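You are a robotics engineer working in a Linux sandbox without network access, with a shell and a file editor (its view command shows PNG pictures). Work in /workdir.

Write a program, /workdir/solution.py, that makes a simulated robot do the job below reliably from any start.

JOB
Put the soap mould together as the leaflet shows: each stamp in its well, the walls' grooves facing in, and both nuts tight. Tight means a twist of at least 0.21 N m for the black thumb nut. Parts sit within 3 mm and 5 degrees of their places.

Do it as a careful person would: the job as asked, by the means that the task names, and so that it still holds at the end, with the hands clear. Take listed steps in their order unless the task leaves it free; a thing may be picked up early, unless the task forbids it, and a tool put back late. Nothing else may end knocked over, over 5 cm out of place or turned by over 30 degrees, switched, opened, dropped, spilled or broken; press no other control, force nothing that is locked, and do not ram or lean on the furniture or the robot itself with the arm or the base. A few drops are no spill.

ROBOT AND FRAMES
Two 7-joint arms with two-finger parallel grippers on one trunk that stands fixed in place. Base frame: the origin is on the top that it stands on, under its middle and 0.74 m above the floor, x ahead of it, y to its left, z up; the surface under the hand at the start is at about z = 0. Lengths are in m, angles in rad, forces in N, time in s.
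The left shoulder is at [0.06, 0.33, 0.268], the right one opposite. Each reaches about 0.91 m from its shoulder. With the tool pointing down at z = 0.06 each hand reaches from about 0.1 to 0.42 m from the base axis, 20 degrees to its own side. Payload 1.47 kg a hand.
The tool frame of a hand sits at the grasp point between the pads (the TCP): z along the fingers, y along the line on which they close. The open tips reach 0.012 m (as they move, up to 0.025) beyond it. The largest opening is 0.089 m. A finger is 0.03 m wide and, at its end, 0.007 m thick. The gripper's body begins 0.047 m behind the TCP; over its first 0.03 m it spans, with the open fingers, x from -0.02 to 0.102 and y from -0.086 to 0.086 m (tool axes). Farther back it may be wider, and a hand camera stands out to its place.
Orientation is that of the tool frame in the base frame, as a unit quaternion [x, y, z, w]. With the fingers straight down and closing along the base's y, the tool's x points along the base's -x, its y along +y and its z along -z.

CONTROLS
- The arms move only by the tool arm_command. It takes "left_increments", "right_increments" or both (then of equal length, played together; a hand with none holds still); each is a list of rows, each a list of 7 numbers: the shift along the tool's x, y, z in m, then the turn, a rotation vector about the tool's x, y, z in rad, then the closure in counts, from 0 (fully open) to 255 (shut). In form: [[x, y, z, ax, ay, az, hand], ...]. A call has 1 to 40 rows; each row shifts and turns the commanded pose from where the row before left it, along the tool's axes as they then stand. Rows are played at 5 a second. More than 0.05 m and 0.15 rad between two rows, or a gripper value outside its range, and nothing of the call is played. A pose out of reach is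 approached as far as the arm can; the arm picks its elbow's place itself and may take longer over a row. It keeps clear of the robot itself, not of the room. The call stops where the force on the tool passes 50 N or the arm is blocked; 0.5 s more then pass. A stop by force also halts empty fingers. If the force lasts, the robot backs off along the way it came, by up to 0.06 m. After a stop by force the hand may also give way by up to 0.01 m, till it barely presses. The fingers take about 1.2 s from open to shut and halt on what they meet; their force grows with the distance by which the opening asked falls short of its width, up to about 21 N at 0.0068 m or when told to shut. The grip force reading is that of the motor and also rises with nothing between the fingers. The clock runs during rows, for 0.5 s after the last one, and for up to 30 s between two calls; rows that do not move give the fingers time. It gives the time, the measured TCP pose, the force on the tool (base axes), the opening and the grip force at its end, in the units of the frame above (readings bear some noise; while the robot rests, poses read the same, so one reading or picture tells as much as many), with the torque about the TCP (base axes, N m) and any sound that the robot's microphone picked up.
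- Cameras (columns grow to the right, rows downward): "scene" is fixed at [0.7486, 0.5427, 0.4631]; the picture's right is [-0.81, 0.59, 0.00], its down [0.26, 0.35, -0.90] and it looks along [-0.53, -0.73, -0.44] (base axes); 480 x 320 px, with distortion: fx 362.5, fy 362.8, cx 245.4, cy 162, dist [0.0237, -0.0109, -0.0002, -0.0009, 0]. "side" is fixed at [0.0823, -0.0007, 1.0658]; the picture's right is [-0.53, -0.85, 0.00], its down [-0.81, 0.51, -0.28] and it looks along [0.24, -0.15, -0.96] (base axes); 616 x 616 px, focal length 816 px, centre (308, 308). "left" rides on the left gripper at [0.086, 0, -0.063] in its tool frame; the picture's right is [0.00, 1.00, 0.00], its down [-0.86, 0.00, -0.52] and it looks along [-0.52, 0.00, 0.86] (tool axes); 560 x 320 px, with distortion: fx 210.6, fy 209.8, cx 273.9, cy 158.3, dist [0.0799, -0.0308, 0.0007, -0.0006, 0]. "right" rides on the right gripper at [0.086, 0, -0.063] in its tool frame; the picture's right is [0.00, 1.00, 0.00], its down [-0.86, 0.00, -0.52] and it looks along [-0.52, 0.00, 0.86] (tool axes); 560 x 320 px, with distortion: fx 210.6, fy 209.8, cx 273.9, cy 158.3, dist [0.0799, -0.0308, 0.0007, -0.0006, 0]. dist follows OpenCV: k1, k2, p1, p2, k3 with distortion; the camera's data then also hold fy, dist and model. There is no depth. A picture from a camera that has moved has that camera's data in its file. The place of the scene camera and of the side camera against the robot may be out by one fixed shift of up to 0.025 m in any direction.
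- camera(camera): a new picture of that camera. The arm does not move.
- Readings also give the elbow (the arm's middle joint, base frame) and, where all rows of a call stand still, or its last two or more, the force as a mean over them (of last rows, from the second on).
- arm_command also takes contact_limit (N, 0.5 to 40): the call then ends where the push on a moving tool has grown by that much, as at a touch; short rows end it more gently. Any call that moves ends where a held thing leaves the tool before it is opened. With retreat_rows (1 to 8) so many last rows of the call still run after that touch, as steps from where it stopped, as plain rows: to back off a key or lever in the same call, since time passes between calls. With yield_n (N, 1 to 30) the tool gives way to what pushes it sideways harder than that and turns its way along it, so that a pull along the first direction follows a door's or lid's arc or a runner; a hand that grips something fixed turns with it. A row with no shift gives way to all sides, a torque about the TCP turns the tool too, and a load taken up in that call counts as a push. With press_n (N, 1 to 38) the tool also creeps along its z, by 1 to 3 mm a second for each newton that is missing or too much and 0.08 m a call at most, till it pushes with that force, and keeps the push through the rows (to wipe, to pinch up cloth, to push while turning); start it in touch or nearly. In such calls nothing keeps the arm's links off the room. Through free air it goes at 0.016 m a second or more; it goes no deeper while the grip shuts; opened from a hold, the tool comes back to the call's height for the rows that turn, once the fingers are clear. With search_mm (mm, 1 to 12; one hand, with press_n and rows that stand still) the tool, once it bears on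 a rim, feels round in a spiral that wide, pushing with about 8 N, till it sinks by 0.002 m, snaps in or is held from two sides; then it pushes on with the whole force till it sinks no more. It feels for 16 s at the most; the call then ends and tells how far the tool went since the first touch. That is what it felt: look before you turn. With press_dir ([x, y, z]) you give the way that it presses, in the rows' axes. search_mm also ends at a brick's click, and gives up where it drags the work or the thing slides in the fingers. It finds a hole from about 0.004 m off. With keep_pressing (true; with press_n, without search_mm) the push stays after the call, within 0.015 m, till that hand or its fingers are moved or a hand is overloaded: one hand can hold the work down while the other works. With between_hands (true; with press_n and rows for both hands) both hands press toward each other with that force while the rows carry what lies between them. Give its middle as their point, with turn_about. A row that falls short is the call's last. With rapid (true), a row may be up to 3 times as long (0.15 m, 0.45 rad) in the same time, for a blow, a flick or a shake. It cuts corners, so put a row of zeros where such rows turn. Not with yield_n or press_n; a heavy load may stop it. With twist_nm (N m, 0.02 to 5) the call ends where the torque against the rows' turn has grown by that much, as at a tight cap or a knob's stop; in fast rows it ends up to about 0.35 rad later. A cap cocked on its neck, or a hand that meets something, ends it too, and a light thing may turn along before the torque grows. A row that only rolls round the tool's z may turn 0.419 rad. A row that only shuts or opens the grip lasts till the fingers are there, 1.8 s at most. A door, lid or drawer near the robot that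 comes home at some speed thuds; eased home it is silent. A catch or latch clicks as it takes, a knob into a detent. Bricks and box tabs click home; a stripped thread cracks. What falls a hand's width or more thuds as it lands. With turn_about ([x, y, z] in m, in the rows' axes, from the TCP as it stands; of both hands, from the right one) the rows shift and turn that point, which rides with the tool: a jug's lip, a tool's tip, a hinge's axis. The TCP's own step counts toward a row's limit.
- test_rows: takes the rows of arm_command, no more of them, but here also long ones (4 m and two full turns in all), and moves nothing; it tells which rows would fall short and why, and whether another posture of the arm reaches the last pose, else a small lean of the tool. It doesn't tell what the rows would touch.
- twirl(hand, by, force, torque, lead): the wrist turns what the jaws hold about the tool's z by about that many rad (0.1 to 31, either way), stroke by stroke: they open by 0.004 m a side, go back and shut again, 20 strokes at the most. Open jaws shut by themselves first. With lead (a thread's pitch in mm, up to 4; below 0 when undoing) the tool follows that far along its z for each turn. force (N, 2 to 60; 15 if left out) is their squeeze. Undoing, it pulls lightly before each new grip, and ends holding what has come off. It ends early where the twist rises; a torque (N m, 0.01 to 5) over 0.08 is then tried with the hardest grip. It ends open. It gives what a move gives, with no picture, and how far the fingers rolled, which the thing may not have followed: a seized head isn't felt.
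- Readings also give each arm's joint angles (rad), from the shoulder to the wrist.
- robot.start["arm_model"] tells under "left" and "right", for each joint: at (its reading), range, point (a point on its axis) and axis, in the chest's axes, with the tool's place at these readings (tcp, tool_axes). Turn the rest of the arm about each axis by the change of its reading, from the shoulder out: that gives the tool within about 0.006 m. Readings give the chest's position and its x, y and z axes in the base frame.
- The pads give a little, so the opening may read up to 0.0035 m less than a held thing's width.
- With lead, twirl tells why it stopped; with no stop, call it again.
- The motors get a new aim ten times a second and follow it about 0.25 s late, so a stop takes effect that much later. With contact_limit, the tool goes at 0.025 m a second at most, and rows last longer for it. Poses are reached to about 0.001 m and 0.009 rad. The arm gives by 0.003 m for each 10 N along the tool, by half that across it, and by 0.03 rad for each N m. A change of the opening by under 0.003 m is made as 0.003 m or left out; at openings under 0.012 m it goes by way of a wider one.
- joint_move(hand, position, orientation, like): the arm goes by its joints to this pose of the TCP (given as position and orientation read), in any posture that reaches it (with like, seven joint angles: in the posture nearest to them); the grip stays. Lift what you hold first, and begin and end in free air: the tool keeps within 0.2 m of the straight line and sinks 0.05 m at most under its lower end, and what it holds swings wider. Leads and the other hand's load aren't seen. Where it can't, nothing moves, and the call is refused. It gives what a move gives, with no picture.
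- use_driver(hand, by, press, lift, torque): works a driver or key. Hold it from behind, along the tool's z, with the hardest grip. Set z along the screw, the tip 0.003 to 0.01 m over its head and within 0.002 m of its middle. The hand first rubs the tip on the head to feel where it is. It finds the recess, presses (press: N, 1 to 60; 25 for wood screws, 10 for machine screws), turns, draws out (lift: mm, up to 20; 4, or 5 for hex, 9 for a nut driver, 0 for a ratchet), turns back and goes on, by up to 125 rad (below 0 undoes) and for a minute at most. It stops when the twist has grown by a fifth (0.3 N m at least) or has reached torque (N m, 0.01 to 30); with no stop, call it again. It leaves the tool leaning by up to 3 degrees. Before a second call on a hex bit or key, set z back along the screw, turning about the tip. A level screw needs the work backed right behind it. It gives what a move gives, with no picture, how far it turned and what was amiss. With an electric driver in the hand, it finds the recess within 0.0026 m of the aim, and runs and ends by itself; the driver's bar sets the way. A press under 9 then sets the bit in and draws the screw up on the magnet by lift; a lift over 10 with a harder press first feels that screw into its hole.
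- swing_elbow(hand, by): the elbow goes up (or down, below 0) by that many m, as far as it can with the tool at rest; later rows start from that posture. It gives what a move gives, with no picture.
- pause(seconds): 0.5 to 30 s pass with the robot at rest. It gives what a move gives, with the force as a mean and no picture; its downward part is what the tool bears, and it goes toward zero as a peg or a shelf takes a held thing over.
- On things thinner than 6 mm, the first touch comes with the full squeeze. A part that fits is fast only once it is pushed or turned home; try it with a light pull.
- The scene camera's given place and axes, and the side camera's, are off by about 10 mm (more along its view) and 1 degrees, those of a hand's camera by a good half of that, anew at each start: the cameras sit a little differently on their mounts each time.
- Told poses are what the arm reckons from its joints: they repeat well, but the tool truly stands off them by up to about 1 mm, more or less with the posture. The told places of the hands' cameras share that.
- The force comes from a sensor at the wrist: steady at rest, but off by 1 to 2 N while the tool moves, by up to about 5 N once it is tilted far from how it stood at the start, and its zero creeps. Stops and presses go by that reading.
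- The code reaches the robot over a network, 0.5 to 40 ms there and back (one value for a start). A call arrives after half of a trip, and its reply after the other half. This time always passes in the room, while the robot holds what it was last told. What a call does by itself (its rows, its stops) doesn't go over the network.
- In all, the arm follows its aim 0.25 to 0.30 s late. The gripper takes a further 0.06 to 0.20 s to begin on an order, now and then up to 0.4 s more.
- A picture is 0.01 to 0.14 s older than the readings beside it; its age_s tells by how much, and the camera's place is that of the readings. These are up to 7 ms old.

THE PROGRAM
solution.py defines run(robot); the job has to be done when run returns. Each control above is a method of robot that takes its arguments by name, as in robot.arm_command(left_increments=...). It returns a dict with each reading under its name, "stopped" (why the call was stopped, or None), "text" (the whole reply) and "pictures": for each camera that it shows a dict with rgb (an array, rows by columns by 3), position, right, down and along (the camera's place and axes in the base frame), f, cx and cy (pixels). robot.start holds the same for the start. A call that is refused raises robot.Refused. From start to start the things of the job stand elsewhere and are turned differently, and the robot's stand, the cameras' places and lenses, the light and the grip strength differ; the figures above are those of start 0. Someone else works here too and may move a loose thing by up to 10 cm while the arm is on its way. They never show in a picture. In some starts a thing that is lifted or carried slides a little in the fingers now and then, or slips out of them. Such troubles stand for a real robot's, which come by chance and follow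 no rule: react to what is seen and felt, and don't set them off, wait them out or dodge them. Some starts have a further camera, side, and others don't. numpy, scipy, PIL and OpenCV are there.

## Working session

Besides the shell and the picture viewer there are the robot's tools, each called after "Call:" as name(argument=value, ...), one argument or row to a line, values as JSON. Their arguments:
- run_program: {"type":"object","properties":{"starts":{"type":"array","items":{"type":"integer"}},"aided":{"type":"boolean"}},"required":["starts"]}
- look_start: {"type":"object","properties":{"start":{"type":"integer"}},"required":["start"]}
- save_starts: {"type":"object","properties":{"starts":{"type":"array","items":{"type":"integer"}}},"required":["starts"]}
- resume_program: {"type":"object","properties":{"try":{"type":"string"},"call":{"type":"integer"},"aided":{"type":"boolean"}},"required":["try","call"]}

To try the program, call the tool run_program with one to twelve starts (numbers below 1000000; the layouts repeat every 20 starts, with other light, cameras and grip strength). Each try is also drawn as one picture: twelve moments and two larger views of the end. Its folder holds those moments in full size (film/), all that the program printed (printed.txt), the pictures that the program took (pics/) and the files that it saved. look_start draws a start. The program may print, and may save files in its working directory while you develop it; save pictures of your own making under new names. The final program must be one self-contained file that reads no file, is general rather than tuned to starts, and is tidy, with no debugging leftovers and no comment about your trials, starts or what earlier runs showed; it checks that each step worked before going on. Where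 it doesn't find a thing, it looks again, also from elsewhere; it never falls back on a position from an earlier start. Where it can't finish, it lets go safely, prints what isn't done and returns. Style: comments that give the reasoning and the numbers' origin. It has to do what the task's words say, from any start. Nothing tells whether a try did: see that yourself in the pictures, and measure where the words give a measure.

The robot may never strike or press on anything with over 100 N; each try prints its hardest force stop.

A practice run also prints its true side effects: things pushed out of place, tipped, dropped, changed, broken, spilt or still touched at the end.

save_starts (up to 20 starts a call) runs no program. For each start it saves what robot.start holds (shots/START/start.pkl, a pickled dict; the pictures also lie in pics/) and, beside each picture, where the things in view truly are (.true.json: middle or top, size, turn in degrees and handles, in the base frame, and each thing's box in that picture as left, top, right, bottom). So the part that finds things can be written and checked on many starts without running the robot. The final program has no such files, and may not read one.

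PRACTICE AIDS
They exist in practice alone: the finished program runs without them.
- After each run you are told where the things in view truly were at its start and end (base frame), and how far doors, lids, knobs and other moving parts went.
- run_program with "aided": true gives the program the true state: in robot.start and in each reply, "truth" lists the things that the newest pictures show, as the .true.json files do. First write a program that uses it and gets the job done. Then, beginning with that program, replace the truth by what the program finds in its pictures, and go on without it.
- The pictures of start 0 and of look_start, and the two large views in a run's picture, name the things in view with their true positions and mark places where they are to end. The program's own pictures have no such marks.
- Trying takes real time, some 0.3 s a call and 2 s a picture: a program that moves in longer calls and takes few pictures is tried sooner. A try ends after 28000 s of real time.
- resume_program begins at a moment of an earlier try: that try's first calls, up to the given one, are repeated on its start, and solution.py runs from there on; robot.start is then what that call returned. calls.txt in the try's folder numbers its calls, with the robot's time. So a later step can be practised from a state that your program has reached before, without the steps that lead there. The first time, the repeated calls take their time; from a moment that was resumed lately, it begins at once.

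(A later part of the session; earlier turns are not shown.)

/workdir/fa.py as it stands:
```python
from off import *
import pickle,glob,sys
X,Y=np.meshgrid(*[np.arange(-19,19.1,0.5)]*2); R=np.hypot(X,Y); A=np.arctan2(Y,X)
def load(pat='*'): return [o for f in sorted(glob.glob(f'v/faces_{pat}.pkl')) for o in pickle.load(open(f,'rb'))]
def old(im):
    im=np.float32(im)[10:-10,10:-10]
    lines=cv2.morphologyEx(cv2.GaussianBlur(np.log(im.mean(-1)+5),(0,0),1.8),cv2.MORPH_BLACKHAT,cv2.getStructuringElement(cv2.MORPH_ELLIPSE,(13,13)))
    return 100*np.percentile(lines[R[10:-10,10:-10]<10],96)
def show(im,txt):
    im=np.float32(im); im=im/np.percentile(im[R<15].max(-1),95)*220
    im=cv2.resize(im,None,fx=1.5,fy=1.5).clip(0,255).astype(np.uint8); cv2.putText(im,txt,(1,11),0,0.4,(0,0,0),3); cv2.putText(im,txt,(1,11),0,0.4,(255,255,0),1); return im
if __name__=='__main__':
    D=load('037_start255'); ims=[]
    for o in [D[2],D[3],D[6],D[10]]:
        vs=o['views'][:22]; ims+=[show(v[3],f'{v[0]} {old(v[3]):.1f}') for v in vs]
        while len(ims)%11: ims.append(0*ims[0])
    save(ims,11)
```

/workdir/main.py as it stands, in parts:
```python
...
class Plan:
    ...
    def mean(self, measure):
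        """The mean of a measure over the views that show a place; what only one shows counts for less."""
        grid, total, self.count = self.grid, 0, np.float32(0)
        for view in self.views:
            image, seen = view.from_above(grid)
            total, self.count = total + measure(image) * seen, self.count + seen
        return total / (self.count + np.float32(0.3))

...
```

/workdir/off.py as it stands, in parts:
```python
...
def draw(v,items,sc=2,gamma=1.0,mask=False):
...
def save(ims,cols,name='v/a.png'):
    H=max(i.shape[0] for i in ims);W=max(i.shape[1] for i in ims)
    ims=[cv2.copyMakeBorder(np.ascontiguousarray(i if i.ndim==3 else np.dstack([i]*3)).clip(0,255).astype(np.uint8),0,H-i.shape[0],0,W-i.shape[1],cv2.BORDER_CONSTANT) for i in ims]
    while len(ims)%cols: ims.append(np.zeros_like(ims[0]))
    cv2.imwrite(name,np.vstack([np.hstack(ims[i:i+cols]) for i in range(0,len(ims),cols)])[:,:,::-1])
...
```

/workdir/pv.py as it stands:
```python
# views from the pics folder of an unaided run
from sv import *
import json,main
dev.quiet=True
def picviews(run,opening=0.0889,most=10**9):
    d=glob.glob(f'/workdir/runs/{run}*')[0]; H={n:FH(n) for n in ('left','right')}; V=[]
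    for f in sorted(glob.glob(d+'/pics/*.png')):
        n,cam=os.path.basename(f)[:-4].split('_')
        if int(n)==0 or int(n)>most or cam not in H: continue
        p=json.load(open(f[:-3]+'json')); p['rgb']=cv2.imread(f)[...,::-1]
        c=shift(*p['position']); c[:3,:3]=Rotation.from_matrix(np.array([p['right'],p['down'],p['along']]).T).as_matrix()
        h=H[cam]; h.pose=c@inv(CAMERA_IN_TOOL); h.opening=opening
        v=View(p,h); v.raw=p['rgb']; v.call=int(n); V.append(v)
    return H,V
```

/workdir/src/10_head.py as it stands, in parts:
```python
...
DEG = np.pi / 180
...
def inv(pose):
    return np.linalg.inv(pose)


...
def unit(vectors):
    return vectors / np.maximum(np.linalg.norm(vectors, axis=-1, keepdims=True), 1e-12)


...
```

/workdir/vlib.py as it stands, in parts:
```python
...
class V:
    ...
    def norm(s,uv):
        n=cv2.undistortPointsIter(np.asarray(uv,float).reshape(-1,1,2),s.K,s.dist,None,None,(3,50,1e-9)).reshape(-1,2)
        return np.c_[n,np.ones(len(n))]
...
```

View /workdir/v/a.png

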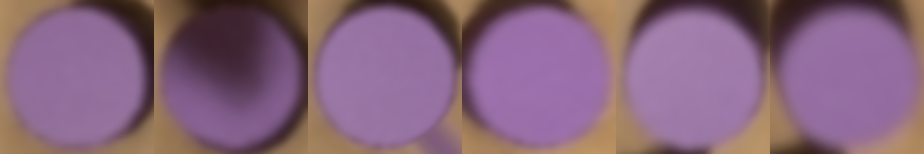

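```bash
cd /workdir && export OMP_NUM_THREADS=1 OPENBLAS_NUM_THREADS=1; cat > fb.py <<'E'
from fa import *
D=load()
for o in D:
    if o['run'].endswith('255') and o['kind'].startswith('lav') and o['where']=='seat' and o['views'][0][0]==202: o['kind']='plain'
def hat(im,s,k): return cv2.morphologyEx(cv2.GaussianBlur(np.log(np.float32(im).mean(-1)+5),(0,0),s),cv2.MORPH_BLACKHAT,cv2.getStructuringElement(cv2.MORPH_ELLIPSE,(k,k)))
def sector(im,s=1.8,k=13,r0=4,r1=11,half=45,q=0,top=100):
    h=hat(im,s,k); ring=(R>r0)&(R<r1)
    return 100*np.percentile([np.percentile(h[ring&(np.cos(A-a)>np.cos(half*DEG))],top) for a in np.arange(0,360,30)*DEG],q)
M={'old':old}
for s,k in ((1.8,13),(1.4,9),(1.8,9),(1.2,7)):
  for half,q in ((45,0),(45,25),(45,50),(60,0),(90,0)):
    M[f's{s} k{k} h{half} q{q}']=lambda im,s=s,k=k,half=half,q=q: sector(im,s,k,half=half,q=q)
def clean(v):
    im=np.float32(v[3]); return np.linalg.norm(v[1])>0.14
if __name__=='__main__':
  pos=[v[3] for o in D if 'stamp' in o['kind'] for v in o['views'] if clean(v)][::2]
  neg=[v[3] for o in D if o['kind']=='well' for v in o['views'] if clean(v)]
  pl=[v[3] for o in D if o['kind']=='plain' for v in o['views']]
  print(len(pos),len(neg),len(pl))
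  for n,f in M.items():
    p,g,l=(np.array([f(i) for i in S]) for S in (pos,neg,pl))
    print(n.ljust(18),np.percentile(p,[1,3,10,50]),np.percentile(g,[50,80,90,95]),np.sort(l)[-3:])
E
python fb.py
```

```text
860 641 29
old                [1.62 2.88 4.18 7.83] [0.27 0.88 1.29 2.62] [0.94 1.53 3.03]
s1.8 k13 h45 q0    [0.56 1.2  2.21 5.92] [0.15 0.44 0.69 0.88] [0.41 0.44 0.46]
s1.8 k13 h45 q25   [1.12 2.29 3.47 7.5 ] [0.31 0.79 1.22 1.57] [0.58 0.59 0.94]
s1.8 k13 h45 q50   [1.84 3.39 4.78 9.1 ] [0.52 1.26 1.84 2.96] [1.18 1.39 2.05]
s1.8 k13 h60 q0    [0.97 1.5  2.57 6.57] [0.22 0.57 0.85 1.16] [0.46 0.48 0.51]
s1.8 k13 h90 q0    [1.5  2.47 3.8  8.25] [0.34 0.84 1.38 1.87] [0.63 0.65 0.94]
s1.4 k9 h45 q0     [0.78 1.39 2.43 6.05] [0.22 0.56 0.8  1.03] [0.41 0.45 0.53]
s1.4 k9 h45 q25    [1.35 2.57 3.76 7.77] [0.38 0.85 1.17 1.51] [0.62 0.71 0.74]
s1.4 k9 h45 q50    [2.06 3.34 4.89 9.08] [0.54 1.14 1.64 2.26] [0.9  1.06 1.34]
s1.4 k9 h60 q0     [0.92 1.78 3.05 6.81] [0.3  0.68 1.02 1.26] [0.53 0.62 0.77]
s1.4 k9 h90 q0     [1.31 2.93 4.22 8.43] [0.42 0.94 1.33 1.74] [0.62 0.77 0.77]
s1.8 k9 h45 q0     [0.5  0.87 1.62 4.53] [0.1  0.34 0.52 0.7 ] [0.32 0.34 0.4 ]
s1.8 k9 h45 q25    [0.93 1.83 2.69 5.89] [0.23 0.6  0.84 1.1 ] [0.45 0.62 0.63]
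s1.8 k9 h45 q50    [1.54 2.47 3.62 7.02] [0.38 0.82 1.17 1.79] [0.79 0.91 1.  ]
s1.8 k9 h60 q0     [0.61 1.15 2.06 5.19] [0.16 0.45 0.7  0.88] [0.35 0.4  0.65]
s1.8 k9 h90 q0     [1.07 1.95 3.01 6.46] [0.27 0.67 0.95 1.27] [0.5  0.66 0.68]
s1.2 k7 h45 q0     [0.45 1.06 2.04 5.27] [0.17 0.45 0.75 0.96] [0.41 0.43 0.44]
s1.2 k7 h45 q25    [0.83 2.17 3.31 6.74] [0.33 0.71 1.07 1.37] [0.47 0.5  0.67]
s1.2 k7 h45 q50    [1.7  2.88 4.19 8.03] [0.45 0.98 1.42 1.87] [0.63 0.91 1.26]
s1.2 k7 h60 q0     [0.64 1.5  2.59 6.06] [0.25 0.57 0.85 1.14] [0.42 0.44 0.45]
s1.2 k7 h90 q0     [1.06 2.51 3.57 7.34] [0.36 0.79 1.2  1.56] [0.51 0.54 0.67]
```

```bash
cd /workdir && export OMP_NUM_THREADS=1 OPENBLAS_NUM_THREADS=1; cat > fc.py <<'E'
from fb import *
f=lambda im: sector(im,1.4,9,half=60)
P=[];N=[]
for run in sorted({o['run'] for o in D}):
    pos=[(f(v[3]),v,o) for o in D if o['run']==run and 'stamp' in o['kind'] for v in o['views'] if clean(v)]
    neg=[(f(v[3]),v,o) for o in D if o['run']==run and 'stamp' not in o['kind'] for v in o['views'] if clean(v)]
    P+=pos;N+=neg
    print(run,[np.percentile([p[0] for p in pos if p[2]['kind'][0]==k],[5,25,50]) for k in 'lph'],np.percentile([p[0] for p in neg] or [0],[50,80,95]))
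P.sort(key=lambda p:p[0]); N.sort(key=lambda p:-p[0])
save([show(v[3],f"{o['run'][-3:]} {s:.1f} {np.linalg.norm(v[1]):.2f}") for s,v,o in P[:52]+N[:39]],13)
E
python fc.py | sed 's/array//g'
```

```text
037_start243 [([2.54, 4.09, 5.37]), ([3.14, 4.31, 7.27]), ([0.91, 2.1 , 2.84])] [0.12 0.32 0.56]
037_start244 [([3.43, 5.77, 8.25]), ([3.46, 7.3 , 9.54]), ([1.66, 4.14, 5.33])] [0.2  0.48 1.07]
037_start246 [([3.38, 6.03, 8.24]), ([4.13, 5.32, 8.5 ]), ([2.14, 4.24, 6.34])] [0.11 0.27 0.56]
037_start247 [([2.35, 4.32, 6.84]), ([4.07, 6.19, 8.06]), ([1.57, 3.35, 5.14])] [0.76 1.01 2.42]
037_start248 [([2.05, 5.09, 7.08]), ([3.6 , 5.99, 8.4 ]), ([1.68, 2.83, 4.14])] [0.2  0.41 0.56]
037_start251 [([2.4 , 4.52, 5.56]), ([3.83, 4.95, 7.34]), ([1.29, 3.56, 5.66])] [0.29 0.45 0.8 ]
037_start252 [([3.47, 5.81, 8.14]), ([3.06, 6.7 , 9.46]), ([3.27, 4.21, 6.  ])] [0.62 0.67 0.7 ]
037_start254 [([3.3 , 4.78, 6.42]), ([3.15, 5.96, 8.09]), ([2.08, 3.6 , 5.19])] [0.33 0.44 0.59]
037_start255 [([3.48, 4.85, 5.99]), ([2.02, 5.16, 6.93]), ([0.72, 2.38, 4.07])] [0.27 0.4  0.52]
037_start256 [([3.37, 5.5 , 7.27]), ([3.59, 5.46, 6.92]), ([1.76, 2.97, 4.45])] [0.99 1.28 1.62]
037_start258 [([2.76, 5.11, 6.29]), ([2.04, 4.35, 6.57]), ([1.39, 2.25, 3.31])] [0.28 0.53 0.93]
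037_start259 [([ 2.71,  7.68, 11.81]), ([ 4.41,  7.84, 11.82]), ([2.21, 4.53, 6.64])] [0.14 0.28 0.43]
```

View /workdir/v/a.png

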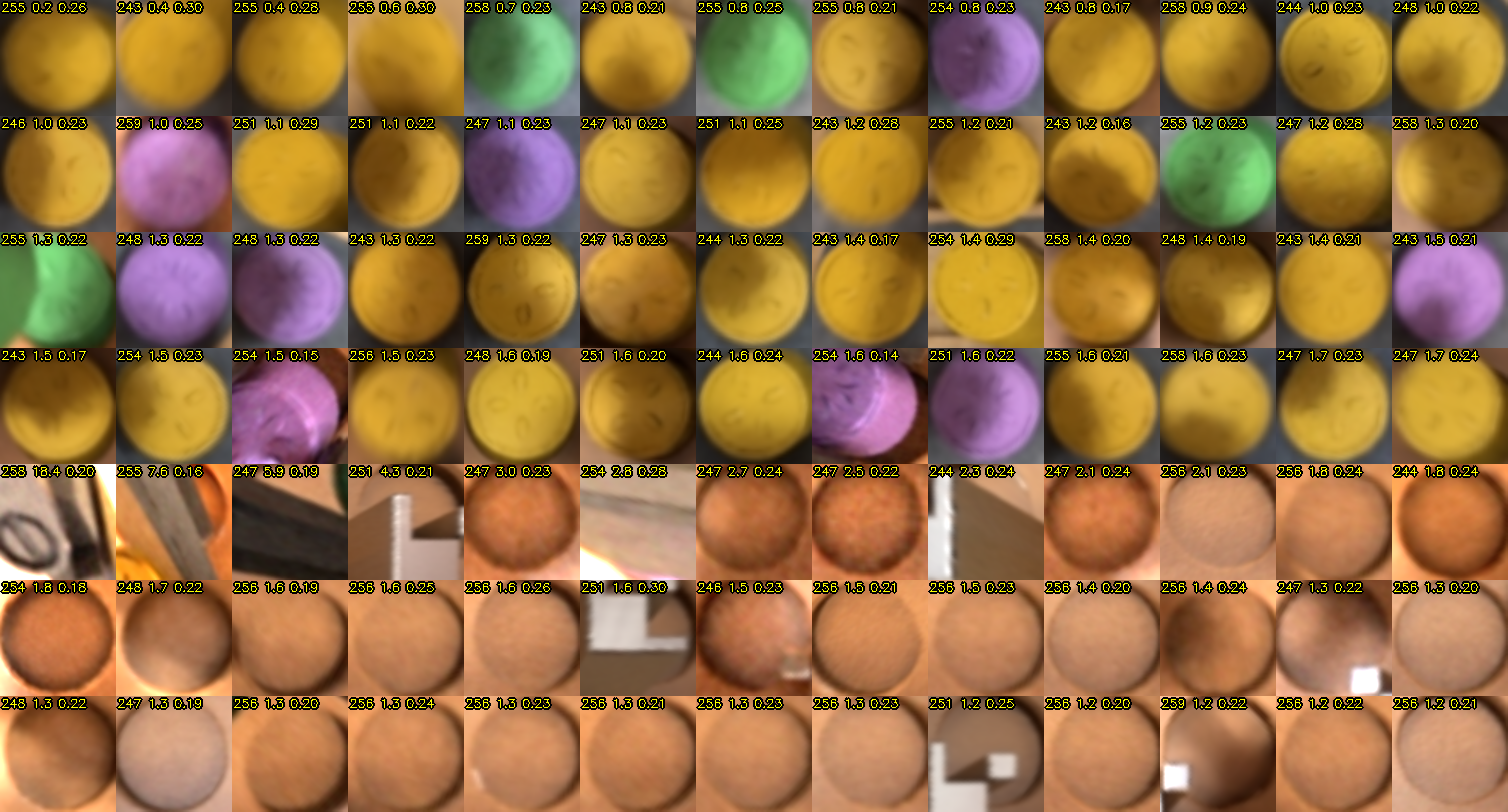

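```bash
cd /workdir && export OMP_NUM_THREADS=1 OPENBLAS_NUM_THREADS=1; cat > fd.py <<'E'
from fb import *
def feat(im,s,k,r,hp):
    h=hat(im,s,k)*100
    if hp: h=h-cv2.GaussianBlur(h*(R<r+1),(0,0),hp)/np.maximum(1e-6,cv2.GaussianBlur(np.float32(R<r+1),(0,0),hp))
    h=h[R<r]; return h-h.mean()
def agree(F,floor):
    F=np.array(F); F=F/np.hypot(F.std(1),floor)[:,None]; C=F@F.T/F.shape[1]
    return C[np.triu_indices(len(F),1)].mean()
def usable(v): return 0.14<np.linalg.norm(v[1])<0.27 and unit(v[1])[2]>0.7
if __name__=='__main__':
 for s,k,r,hp in ((1.8,13,12,0),(1.8,9,12,0),(1.4,9,12,0),(1.8,13,12,4),(1.8,9,12,4),(2.2,13,12,4),(1.8,13,11,3)):
  FS=[(o,[feat(v[3],s,k,r,hp) for v in o['views'] if usable(v)]) for o in D]
  for floor in (0.1,0.25):
    line=f's{s} k{k} r{r} hp{hp} f{floor}'.ljust(24)
    for n in (2,3,6):
        res={'pos':[],'well':[],'plain':[]}
        for o,F in FS:
            for i in range(len(F)-n+1): res[o['kind'] if o['kind'] in res else 'pos'].append(agree(F[i:i+n],floor))
        line+=f" | {n}: {np.percentile(res['pos'],[0,2,10,50])} {np.percentile(res['well'],[95,100])} {max(res['plain']):.2f}"
    print(line)
E
python fd.py
```

```text
s1.8 k13 r12 hp0 f0.1    | 2: [-0.1  -0.    0.13  0.55] [0.52 0.91] 0.35 | 3: [-0.01  0.1   0.22  0.5 ] [0.35 0.87] 0.09 | 6: [0.07 0.19 0.28 0.5 ] [0.26 0.41] 0.05
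s1.8 k13 r12 hp0 f0.25   | 2: [-0.1  -0.    0.13  0.54] [0.4  0.88] 0.19 | 3: [-0.01  0.1   0.21  0.49] [0.28 0.83] 0.04 | 6: [0.07 0.19 0.27 0.5 ] [0.22 0.39] 0.02
s1.8 k9 r12 hp0 f0.1     | 2: [-0.1  -0.    0.11  0.51] [0.16 0.6 ] 0.14 | 3: [-0.01  0.1   0.2   0.47] [0.12 0.57] 0.04 | 6: [0.07 0.17 0.25 0.47] [0.1  0.17] 0.03
s1.8 k9 r12 hp0 f0.25    | 2: [-0.09 -0.    0.1   0.5 ] [0.07 0.36] 0.05 | 3: [-0.01  0.09  0.19  0.46] [0.07 0.35] 0.01 | 6: [0.06 0.17 0.24 0.46] [0.05 0.1 ] 0.01
s1.4 k9 r12 hp0 f0.1     | 2: [-0.09  0.01  0.14  0.53] [0.18 0.41] 0.12 | 3: [-0.01  0.12  0.22  0.49] [0.13 0.37] 0.06 | 6: [0.07 0.19 0.27 0.49] [0.1  0.15] 0.03
s1.4 k9 r12 hp0 f0.25    | 2: [-0.08  0.01  0.13  0.52] [0.11 0.28] 0.05 | 3: [-0.01  0.11  0.21  0.48] [0.08 0.23] 0.02 | 6: [0.07 0.19 0.27 0.48] [0.06 0.09] 0.01
s1.8 k13 r12 hp4 f0.1    | 2: [-0.21 -0.05  0.1   0.5 ] [0.41 0.83] 0.18 | 3: [-0.03  0.07  0.18  0.46] [0.3  0.75] 0.06 | 6: [0.06 0.15 0.23 0.46] [0.22 0.37] 0.03
s1.8 k13 r12 hp4 f0.25   | 2: [-0.2  -0.04  0.1   0.48] [0.31 0.75] 0.07 | 3: [-0.03  0.07  0.17  0.45] [0.22 0.67] 0.03 | 6: [0.06 0.15 0.22 0.44] [0.16 0.33] 0.01
s1.8 k9 r12 hp4 f0.1     | 2: [-0.22 -0.07  0.07  0.46] [0.17 0.59] 0.09 | 3: [-0.06  0.05  0.14  0.42] [0.11 0.58] 0.03 | 6: [0.04 0.13 0.2  0.41] [0.08 0.24] 0.01
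s1.8 k9 r12 hp4 f0.25    | 2: [-0.21 -0.07  0.06  0.43] [0.07 0.38] 0.03 | 3: [-0.06  0.05  0.13  0.4 ] [0.05 0.35] 0.01 | 6: [0.04 0.12 0.19 0.39] [0.03 0.15] 0.00
s2.2 k13 r12 hp4 f0.1    | 2: [-0.21 -0.06  0.08  0.49] [0.45 0.85] 0.16 | 3: [-0.04  0.06  0.16  0.45] [0.33 0.78] 0.05 | 6: [0.05 0.15 0.22 0.44] [0.22 0.39] 0.02
s2.2 k13 r12 hp4 f0.25   | 2: [-0.2  -0.05  0.08  0.46] [0.31 0.76] 0.05 | 3: [-0.03  0.05  0.15  0.42] [0.23 0.69] 0.02 | 6: [0.05 0.13 0.2  0.42] [0.17 0.35] 0.01
s1.8 k13 r11 hp3 f0.1    | 2: [-0.26 -0.08  0.07  0.47] [0.17 0.61] 0.16 | 3: [-0.07  0.05  0.15  0.44] [0.13 0.57] 0.07 | 6: [0.05 0.13 0.2  0.42] [0.1  0.24] 0.03
s1.8 k13 r11 hp3 f0.25   | 2: [-0.25 -0.07  0.07  0.45] [0.08 0.4 ] 0.05 | 3: [-0.06  0.05  0.14  0.42] [0.06 0.37] 0.03 | 6: [0.05 0.12 0.19 0.41] [0.05 0.16] 0.01
```

```bash
cd /workdir && export OMP_NUM_THREADS=1 OPENBLAS_NUM_THREADS=1; cat > fe.py <<'E'
from fd import *
def best(F,floor):
    F=np.array(F); F=F/np.hypot(F.std(1),floor)[:,None]; C=F@F.T/F.shape[1]
    return C[np.triu_indices(len(F),1)].max()
rng=np.random.default_rng(0)
def spoil(im,blur,noise):
    im=np.float32(im)
    if blur: im=cv2.GaussianBlur(im,(0,0),blur)
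    n=cv2.GaussianBlur(rng.normal(size=im.shape[:2]),(0,0),1.5); return np.float32((im+(noise*n/n.std())[...,None]).clip(0,255))
for blur,noise in ((0,0),(2,0),(1.5,1.0)):
 print(blur,noise)
 for s,k,r in ((1.4,9,12),(1.4,9,13),(1.2,7,12),(1.8,9,12)):
  FS=[(o,[feat(spoil(v[3],blur,noise),s,k,r,0) for v in o['views'] if usable(v)]) for o in D]
  for floor in (0.15,0.25,0.4):
    line=f's{s} k{k} r{r} f{floor}'.ljust(18)
    for n in (2,3,6):
        res={'pos':[],'well':[],'plain':[]}
        for o,F in FS:
            for i in range(len(F)-n+1): res[o['kind'] if o['kind'] in res else 'pos'].append(best(F[i:i+n],floor))
        line+=f" | {n}: {np.percentile(res['pos'],[0,2,10] if n==6 else [10,25,50])} {np.percentile(res['well'],[95,100])} {max(res['plain']):.2f}"
    print(line)
E
python fe.py
```

```text
0 0
s1.4 k9 r12 f0.15  | 2: [0.14 0.3  0.53] [0.14 0.35] 0.08 | 3: [0.37 0.52 0.71] [0.25 0.73] 0.12 | 6: [0.32 0.47 0.63] [0.33 0.73] 0.12
s1.4 k9 r12 f0.25  | 2: [0.13 0.3  0.52] [0.11 0.28] 0.05 | 3: [0.36 0.51 0.7 ] [0.17 0.63] 0.06 | 6: [0.31 0.46 0.62] [0.28 0.63] 0.06
s1.4 k9 r12 f0.4   | 2: [0.13 0.29 0.5 ] [0.07 0.22] 0.02 | 3: [0.34 0.49 0.68] [0.11 0.49] 0.03 | 6: [0.29 0.46 0.61] [0.2  0.49] 0.03
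s1.4 k9 r13 f0.15  | 2: [0.16 0.32 0.55] [0.39 0.89] 0.08 | 3: [0.39 0.52 0.71] [0.56 0.89] 0.11 | 6: [0.33 0.48 0.63] [0.76 0.89] 0.11
s1.4 k9 r13 f0.25  | 2: [0.16 0.32 0.53] [0.34 0.85] 0.04 | 3: [0.38 0.52 0.7 ] [0.48 0.85] 0.06 | 6: [0.33 0.47 0.63] [0.72 0.85] 0.06
s1.4 k9 r13 f0.4   | 2: [0.15 0.3  0.52] [0.24 0.79] 0.02 | 3: [0.36 0.5  0.68] [0.38 0.79] 0.03 | 6: [0.32 0.46 0.61] [0.62 0.79] 0.03
s1.2 k7 r12 f0.15  | 2: [0.13 0.28 0.49] [0.1  0.26] 0.06 | 3: [0.34 0.49 0.68] [0.17 0.59] 0.11 | 6: [0.26 0.47 0.6 ] [0.24 0.59] 0.11
s1.2 k7 r12 f0.25  | 2: [0.12 0.28 0.49] [0.06 0.2 ] 0.03 | 3: [0.33 0.48 0.67] [0.11 0.44] 0.05 | 6: [0.25 0.46 0.59] [0.16 0.44] 0.05
s1.2 k7 r12 f0.4   | 2: [0.12 0.26 0.46] [0.04 0.13] 0.01 | 3: [0.31 0.46 0.64] [0.06 0.29] 0.02 | 6: [0.25 0.44 0.57] [0.12 0.29] 0.02
s1.8 k9 r12 f0.15  | 2: [0.11 0.27 0.51] [0.12 0.51] 0.10 | 3: [0.34 0.49 0.69] [0.24 0.72] 0.10 | 6: [0.29 0.47 0.62] [0.43 0.72] 0.10
s1.8 k9 r12 f0.25  | 2: [0.1  0.26 0.5 ] [0.07 0.36] 0.05 | 3: [0.33 0.47 0.68] [0.15 0.61] 0.05 | 6: [0.28 0.46 0.61] [0.31 0.61] 0.05
s1.8 k9 r12 f0.4   | 2: [0.1  0.24 0.47] [0.04 0.22] 0.02 | 3: [0.31 0.45 0.65] [0.08 0.46] 0.02 | 6: [0.27 0.44 0.57] [0.21 0.46] 0.02
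2 0
s1.4 k9 r12 f0.15  | 2: [0.07 0.21 0.47] [0.06 0.68] 0.11 | 3: [0.29 0.44 0.65] [0.2  0.68] 0.11 | 6: [0.25 0.41 0.57] [0.57 0.68] 0.11
s1.4 k9 r12 f0.25  | 2: [0.07 0.19 0.44] [0.03 0.51] 0.05 | 3: [0.27 0.4  0.63] [0.12 0.51] 0.05 | 6: [0.24 0.39 0.55] [0.4  0.51] 0.05
s1.4 k9 r12 f0.4   | 2: [0.06 0.17 0.38] [0.01 0.31] 0.02 | 3: [0.23 0.36 0.57] [0.06 0.35] 0.02 | 6: [0.23 0.36 0.51] [0.24 0.35] 0.02
s1.4 k9 r13 f0.15  | 2: [0.09 0.23 0.48] [0.54 0.92] 0.10 | 3: [0.3  0.44 0.65] [0.65 0.92] 0.10 | 6: [0.28 0.43 0.59] [0.79 0.92] 0.10
s1.4 k9 r13 f0.25  | 2: [0.08 0.21 0.45] [0.45 0.9 ] 0.04 | 3: [0.27 0.41 0.62] [0.58 0.9 ] 0.04 | 6: [0.27 0.41 0.56] [0.73 0.9 ] 0.04
s1.4 k9 r13 f0.4   | 2: [0.07 0.18 0.38] [0.3  0.83] 0.02 | 3: [0.23 0.36 0.57] [0.48 0.83] 0.02 | 6: [0.22 0.36 0.5 ] [0.6  0.83] 0.02
s1.2 k7 r12 f0.15  | 2: [0.05 0.17 0.4 ] [0.02 0.31] 0.04 | 3: [0.23 0.38 0.6 ] [0.05 0.47] 0.04 | 6: [0.19 0.39 0.51] [0.15 0.47] 0.04
s1.2 k7 r12 f0.25  | 2: [0.04 0.15 0.36] [0.01 0.17] 0.02 | 3: [0.2  0.33 0.55] [0.03 0.31] 0.02 | 6: [0.17 0.35 0.46] [0.08 0.31] 0.02
s1.2 k7 r12 f0.4   | 2: [0.03 0.11 0.28] [0.   0.08] 0.01 | 3: [0.15 0.27 0.46] [0.01 0.18] 0.01 | 6: [0.14 0.27 0.38] [0.03 0.18] 0.01
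s1.8 k9 r12 f0.15  | 2: [0.06 0.19 0.45] [0.05 0.72] 0.09 | 3: [0.27 0.42 0.64] [0.19 0.72] 0.09 | 6: [0.26 0.4  0.56] [0.54 0.72] 0.09
s1.8 k9 r12 f0.25  | 2: [0.05 0.17 0.41] [0.02 0.54] 0.04 | 3: [0.24 0.38 0.59] [0.1  0.54] 0.04 | 6: [0.25 0.38 0.53] [0.4  0.54] 0.04
s1.8 k9 r12 f0.4   | 2: [0.04 0.15 0.34] [0.01 0.34] 0.02 | 3: [0.19 0.32 0.53] [0.05 0.34] 0.02 | 6: [0.19 0.34 0.45] [0.25 0.34] 0.02
1.5 1.0
s1.4 k9 r12 f0.15  | 2: [0.07 0.21 0.44] [0.18 0.37] 0.13 | 3: [0.27 0.42 0.63] [0.24 0.53] 0.16 | 6: [0.2  0.41 0.53] [0.31 0.53] 0.16
s1.4 k9 r12 f0.25  | 2: [0.07 0.2  0.43] [0.13 0.3 ] 0.11 | 3: [0.26 0.41 0.61] [0.19 0.47] 0.11 | 6: [0.2  0.39 0.52] [0.27 0.47] 0.11
s1.4 k9 r12 f0.4   | 2: [0.06 0.19 0.4 ] [0.08 0.22] 0.08 | 3: [0.23 0.38 0.58] [0.13 0.37] 0.08 | 6: [0.19 0.36 0.48] [0.2  0.37] 0.08
s1.4 k9 r13 f0.15  | 2: [0.1  0.23 0.44] [0.31 0.77] 0.08 | 3: [0.28 0.42 0.63] [0.45 0.77] 0.11 | 6: [0.23 0.42 0.55] [0.58 0.77] 0.15
s1.4 k9 r13 f0.25  | 2: [0.09 0.22 0.43] [0.25 0.75] 0.05 | 3: [0.28 0.41 0.62] [0.39 0.75] 0.08 | 6: [0.23 0.41 0.55] [0.54 0.75] 0.11
s1.4 k9 r13 f0.4   | 2: [0.08 0.2  0.4 ] [0.21 0.7 ] 0.03 | 3: [0.25 0.38 0.58] [0.3 0.7] 0.05 | 6: [0.22 0.38 0.52] [0.46 0.7 ] 0.06
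s1.2 k7 r12 f0.15  | 2: [0.05 0.18 0.38] [0.12 0.26] 0.15 | 3: [0.23 0.35 0.57] [0.17 0.44] 0.15 | 6: [0.23 0.32 0.47] [0.25 0.44] 0.15
s1.2 k7 r12 f0.25  | 2: [0.05 0.16 0.36] [0.08 0.2 ] 0.10 | 3: [0.21 0.34 0.54] [0.12 0.34] 0.10 | 6: [0.22 0.32 0.46] [0.18 0.34] 0.10
s1.2 k7 r12 f0.4   | 2: [0.04 0.14 0.32] [0.05 0.15] 0.05 | 3: [0.18 0.3  0.5 ] [0.08 0.22] 0.05 | 6: [0.19 0.3  0.41] [0.14 0.22] 0.05
s1.8 k9 r12 f0.15  | 2: [0.06 0.19 0.43] [0.12 0.43] 0.11 | 3: [0.24 0.41 0.62] [0.23 0.62] 0.14 | 6: [0.24 0.38 0.56] [0.37 0.62] 0.18
s1.8 k9 r12 f0.25  | 2: [0.06 0.18 0.41] [0.08 0.36] 0.08 | 3: [0.23 0.39 0.59] [0.15 0.53] 0.09 | 6: [0.23 0.36 0.53] [0.26 0.53] 0.10
s1.8 k9 r12 f0.4   | 2: [0.05 0.16 0.37] [0.04 0.26] 0.05 | 3: [0.2  0.35 0.55] [0.1 0.4] 0.05 | 6: [0.2  0.33 0.49] [0.17 0.4 ] 0.05
```

```bash
cd /workdir && export OMP_NUM_THREADS=1 OPENBLAS_NUM_THREADS=1; cat > t55.py <<'E'
from faces import *
run=sys.argv[1]; H,V=picviews(run); M,B=pickle.load(open(f'v/cal_{run}.pkl','rb'))
for n in H: print(n,dev.fmt(M[n]),dev.fmt(B[n]))
for v in V:
    if int(sys.argv[2])<=v.call<=int(sys.argv[3]) and v.tool[2,3]<0.13: print(v.call,v.hand.name[0],dev.fmt(inv(B[v.hand.name])@v.tool))
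E
python t55.py 037_start252 330 1050
```

```text
left <4.9 -0.2 3.5|r-0.1 p0.0 y0.0> <304.4 -60.2 33.0|r0.0 p-0.0 y-90.8>
right <5.1 2.2 -2.8|r0.1 p-0.1 y-0.2> <305.5 -60.7 33.0|r0.0 p-0.0 y-90.1>
1007 l <-389.7 172.4 86.0|r-179.6 p-0.2 y-179.9>
1009 l <-389.7 172.5 44.6|r-179.1 p-0.5 y-179.9>
1021 l <-3.7 0.2 95.4|r-179.8 p-10.2 y-0.3>
1026 l <-2.4 0.0 77.1|r-179.9 p-10.2 y-0.4>
1030 l <-1.6 -0.6 73.3|r-179.9 p-10.2 y-0.4>
1034 l <-1.0 -0.3 69.5|r-179.9 p-10.3 y-0.4>
1038 l <-1.0 -0.2 68.9|r-179.8 p-10.6 y-0.4>
1040 l <-0.9 -0.4 68.8|r179.9 p-10.6 y-0.2>
331 r <288.8 114.5 25.9|r-180.0 p0.0 y30.2>
342 r <62.2 27.9 40.4|r180.0 p0.0 y45.2>
347 r <62.3 27.4 96.2|r180.0 p0.0 y45.2>
371 l <-256.9 -127.5 56.9|r-178.8 p-19.9 y179.2>
383 l <-50.5 -57.4 91.6|r-180.0 p-28.3 y-0.5>
389 l <-50.6 -58.5 62.8|r-180.0 p-28.5 y-0.3>
392 l <-50.2 -58.2 61.9|r180.0 p-28.6 y-0.2>
406 l <-51.0 -55.9 91.2|r-179.9 p-25.0 y-0.3>
409 l <-50.7 -55.9 85.7|r-180.0 p-24.6 y-0.1>
422 l <-52.6 -56.3 89.5|r179.9 p-29.2 y-0.4>
427 l <-51.8 -57.7 86.8|r179.9 p-29.2 y-0.3>
434 l <-50.8 -58.1 61.7|r-179.8 p-29.7 y-0.1>
437 l <-50.6 -58.1 60.7|r-180.0 p-29.4 y-0.2>
451 l <-51.4 -55.9 90.4|r-179.9 p-25.7 y-0.3>
454 l <-51.0 -56.0 85.4|r-179.9 p-25.6 y-0.3>
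461 l <-50.7 -58.2 83.0|r180.0 p-25.8 y-0.4>
465 l <-49.9 -58.4 72.2|r-179.9 p-25.7 y-0.2>
468 l <-50.1 -58.1 71.7|r-179.9 p-25.8 y-0.2>
471 l <-50.1 -58.3 71.3|r179.8 p-25.9 y-0.2>
474 l <-50.0 -58.2 71.2|r179.9 p-25.5 y-0.2>
478 l <-49.7 -58.2 70.2|r179.9 p-25.8 y-0.2>
500 r <-7.9 -123.0 86.7|r-179.0 p-0.1 y-178.9>
502 r <-7.3 -123.9 43.7|r-179.0 p-0.1 y-178.9>
512 r <-0.3 -57.1 94.3|r-179.9 p-0.1 y-179.8>
540 l <-288.2 -77.7 96.7|r179.8 p10.1 y-0.1>
542 l <-287.9 -77.3 53.7|r179.7 p10.2 y-0.1>
553 l <18.5 56.8 95.1|r-179.9 p10.1 y-0.4>
557 l <18.2 57.0 82.1|r-179.9 p10.3 y-0.2>
562 l <17.3 56.8 53.3|r-180.0 p10.3 y-0.2>
588 l <-242.2 26.4 94.8|r-179.8 p0.2 y-0.2>
590 l <-242.1 27.1 51.2|r-179.9 p0.1 y-0.2>
600 l <-96.7 -0.5 95.1|r179.8 p-0.1 y89.7>
604 l <-96.6 -0.3 83.3|r179.8 p-0.4 y89.6>
610 l <-96.0 -2.3 81.7|r179.9 p-0.0 y89.5>
614 l <-96.1 -3.0 67.2|r-180.0 p-0.0 y89.6>
640 l <-396.9 128.0 86.7|r-179.8 p-0.5 y176.6>
642 l <-396.3 128.6 44.7|r-179.2 p-0.8 y176.5>
652 l <96.4 1.6 95.0|r179.9 p-0.1 y89.7>
657 l <95.9 1.5 66.7|r179.8 p-0.0 y89.7>
682 l <-305.8 -25.9 94.7|r180.0 p0.8 y-0.2>
684 l <-305.8 -25.9 51.7|r180.0 p0.8 y-0.3>
695 l <-1.2 0.1 94.3|r-179.9 p-6.0 y-0.3>
697 l <-0.6 -0.3 74.1|r-180.0 p-6.2 y-0.3>
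699 l <-1.2 -0.4 73.4|r-180.0 p-6.6 y-0.3>
701 l <-1.3 -0.7 73.2|r-180.0 p-6.6 y-0.2>
703 l <-1.4 0.1 73.1|r-179.7 p-6.6 y-0.4>
705 l <-0.9 -0.1 72.9|r-179.9 p-6.4 y-0.3>
719 l <-2.2 0.6 93.9|r179.9 p-6.0 y-0.2>
721 l <-1.2 1.0 73.0|r179.9 p-6.2 y-0.2>
725 l <-1.2 0.8 72.3|r179.9 p-6.5 y-0.2>
727 l <-1.2 0.8 72.0|r-179.9 p-6.6 y-0.5>
729 l <-1.2 1.2 71.8|r-179.8 p-6.7 y-0.3>
731 l <-1.0 1.2 72.0|r179.8 p-6.5 y-0.3>
745 l <-2.4 0.4 94.6|r-179.9 p-6.1 y-0.1>
747 l <-1.0 0.4 72.1|r-179.9 p-6.2 y-0.1>
750 l <-1.3 0.7 71.5|r-180.0 p-6.6 y-0.1>
752 l <-1.2 1.2 71.4|r-179.8 p-6.6 y-0.4>
755 l <-1.1 1.1 71.6|r180.0 p-6.4 y-0.5>
757 l <-0.9 1.4 71.3|r-179.9 p-6.3 y-0.2>
771 l <-2.0 0.6 94.2|r-179.9 p-6.3 y-0.4>
773 l <-1.6 0.6 75.0|r-179.9 p-6.3 y-0.4>
776 l <-1.2 0.8 72.5|r-180.0 p-6.1 y-0.4>
780 l <-1.0 0.8 71.2|r-180.0 p-6.3 y-0.6>
782 l <-0.9 0.6 71.1|r-179.7 p-6.3 y-0.3>
784 l <-1.0 0.8 70.9|r179.8 p-6.2 y-0.4>
806 l <-387.0 171.9 85.8|r-179.5 p-0.3 y-179.8>
808 l <-386.8 172.6 45.6|r-179.1 p-0.6 y-179.8>
820 l <-3.8 -0.1 95.9|r-179.8 p-10.4 y-0.4>
826 l <-2.4 0.4 79.7|r-179.9 p-10.6 y-0.4>
830 l <-1.7 0.1 76.3|r-179.8 p-10.8 y-0.4>
834 l <-1.0 -0.2 72.4|r-179.9 p-10.6 y-0.4>
838 l <-0.6 -0.1 70.2|r-179.9 p-10.7 y-0.4>
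841 l <-0.5 0.1 69.7|r179.9 p-10.9 y-0.1>
843 l <-0.4 0.8 69.4|r179.9 p-11.0 y-0.2>
846 l <-0.4 0.1 69.1|r-179.9 p-10.9 y-0.2>
860 l <-4.2 0.4 95.3|r-179.9 p-10.6 y-0.3>
866 l <-2.7 1.0 81.8|r-179.9 p-10.7 y-0.3>
870 l <-2.0 0.4 77.9|r-179.9 p-10.7 y-0.4>
874 l <-1.6 0.9 75.4|r-179.9 p-10.7 y-0.4>
878 l <-0.6 0.8 71.5|r-179.9 p-10.6 y-0.4>
882 l <-0.3 0.9 69.4|r-179.9 p-10.6 y-0.4>
885 l <-0.3 1.1 68.9|r-179.8 p-10.8 y-0.3>
887 l <-0.3 1.8 68.3|r-179.9 p-11.0 y-0.5>
889 l <-0.1 1.2 68.7|r180.0 p-10.8 y-0.4>
903 l <-4.1 0.7 95.7|r-179.8 p-10.5 y-0.5>
909 l <-2.7 0.6 80.8|r-179.9 p-10.6 y-0.6>
913 l <-2.1 1.0 77.6|r-179.9 p-10.6 y-0.5>
917 l <-1.4 0.3 74.6|r-179.9 p-10.7 y-0.5>
921 l <-0.9 0.3 70.9|r-179.9 p-10.7 y-0.6>
925 l <-0.2 0.6 68.4|r-179.9 p-10.8 y-0.6>
927 l <-0.0 1.5 68.0|r-179.7 p-10.9 y-0.5>
930 l <0.0 1.7 67.9|r-179.6 p-10.8 y-0.5>
933 l <-0.1 2.0 67.6|r-180.0 p-10.9 y-0.4>
948 l <-4.3 0.4 95.7|r-179.9 p-10.6 y-0.3>
953 l <-2.7 0.3 80.7|r-179.9 p-10.6 y-0.4>
957 l <-1.8 1.2 77.2|r179.9 p-10.5 y-0.2>
961 l <-1.1 1.0 73.5|r180.0 p-10.7 y-0.3>
965 l <-0.5 0.8 70.4|r-180.0 p-10.7 y-0.3>
969 l <-0.3 1.0 67.8|r180.0 p-10.8 y-0.2>
972 l <-0.2 0.9 67.6|r-180.0 p-10.8 y-0.6>
975 l <-0.0 1.2 67.6|r-179.8 p-10.7 y-0.2>
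977 l <0.3 1.1 66.9|r-179.9 p-11.1 y-0.2>
```

```bash
cd /workdir && export OMP_NUM_THREADS=1 OPENBLAS_NUM_THREADS=1; cat > t56.py <<'E'
from faces import *
run=sys.argv[1]; H,V=picviews(run); M,B=pickle.load(open(f'v/cal_{run}.pkl','rb')); W={v.call:v for v in V}
for n in H: H[n].mount=M[n]
ims=[]
for c in map(int,sys.argv[2:]):
    im=draw(W[c],[],1,0.7); cv2.putText(im,str(c),(5,16),0,0.55,(255,255,0),2); ims.append(im)
save(ims,3)
E
python t56.py 037_start252 371 383 389 392 406 409 684 695 697 705 820 826 846 1021 1040
```

```text
(no output)
```

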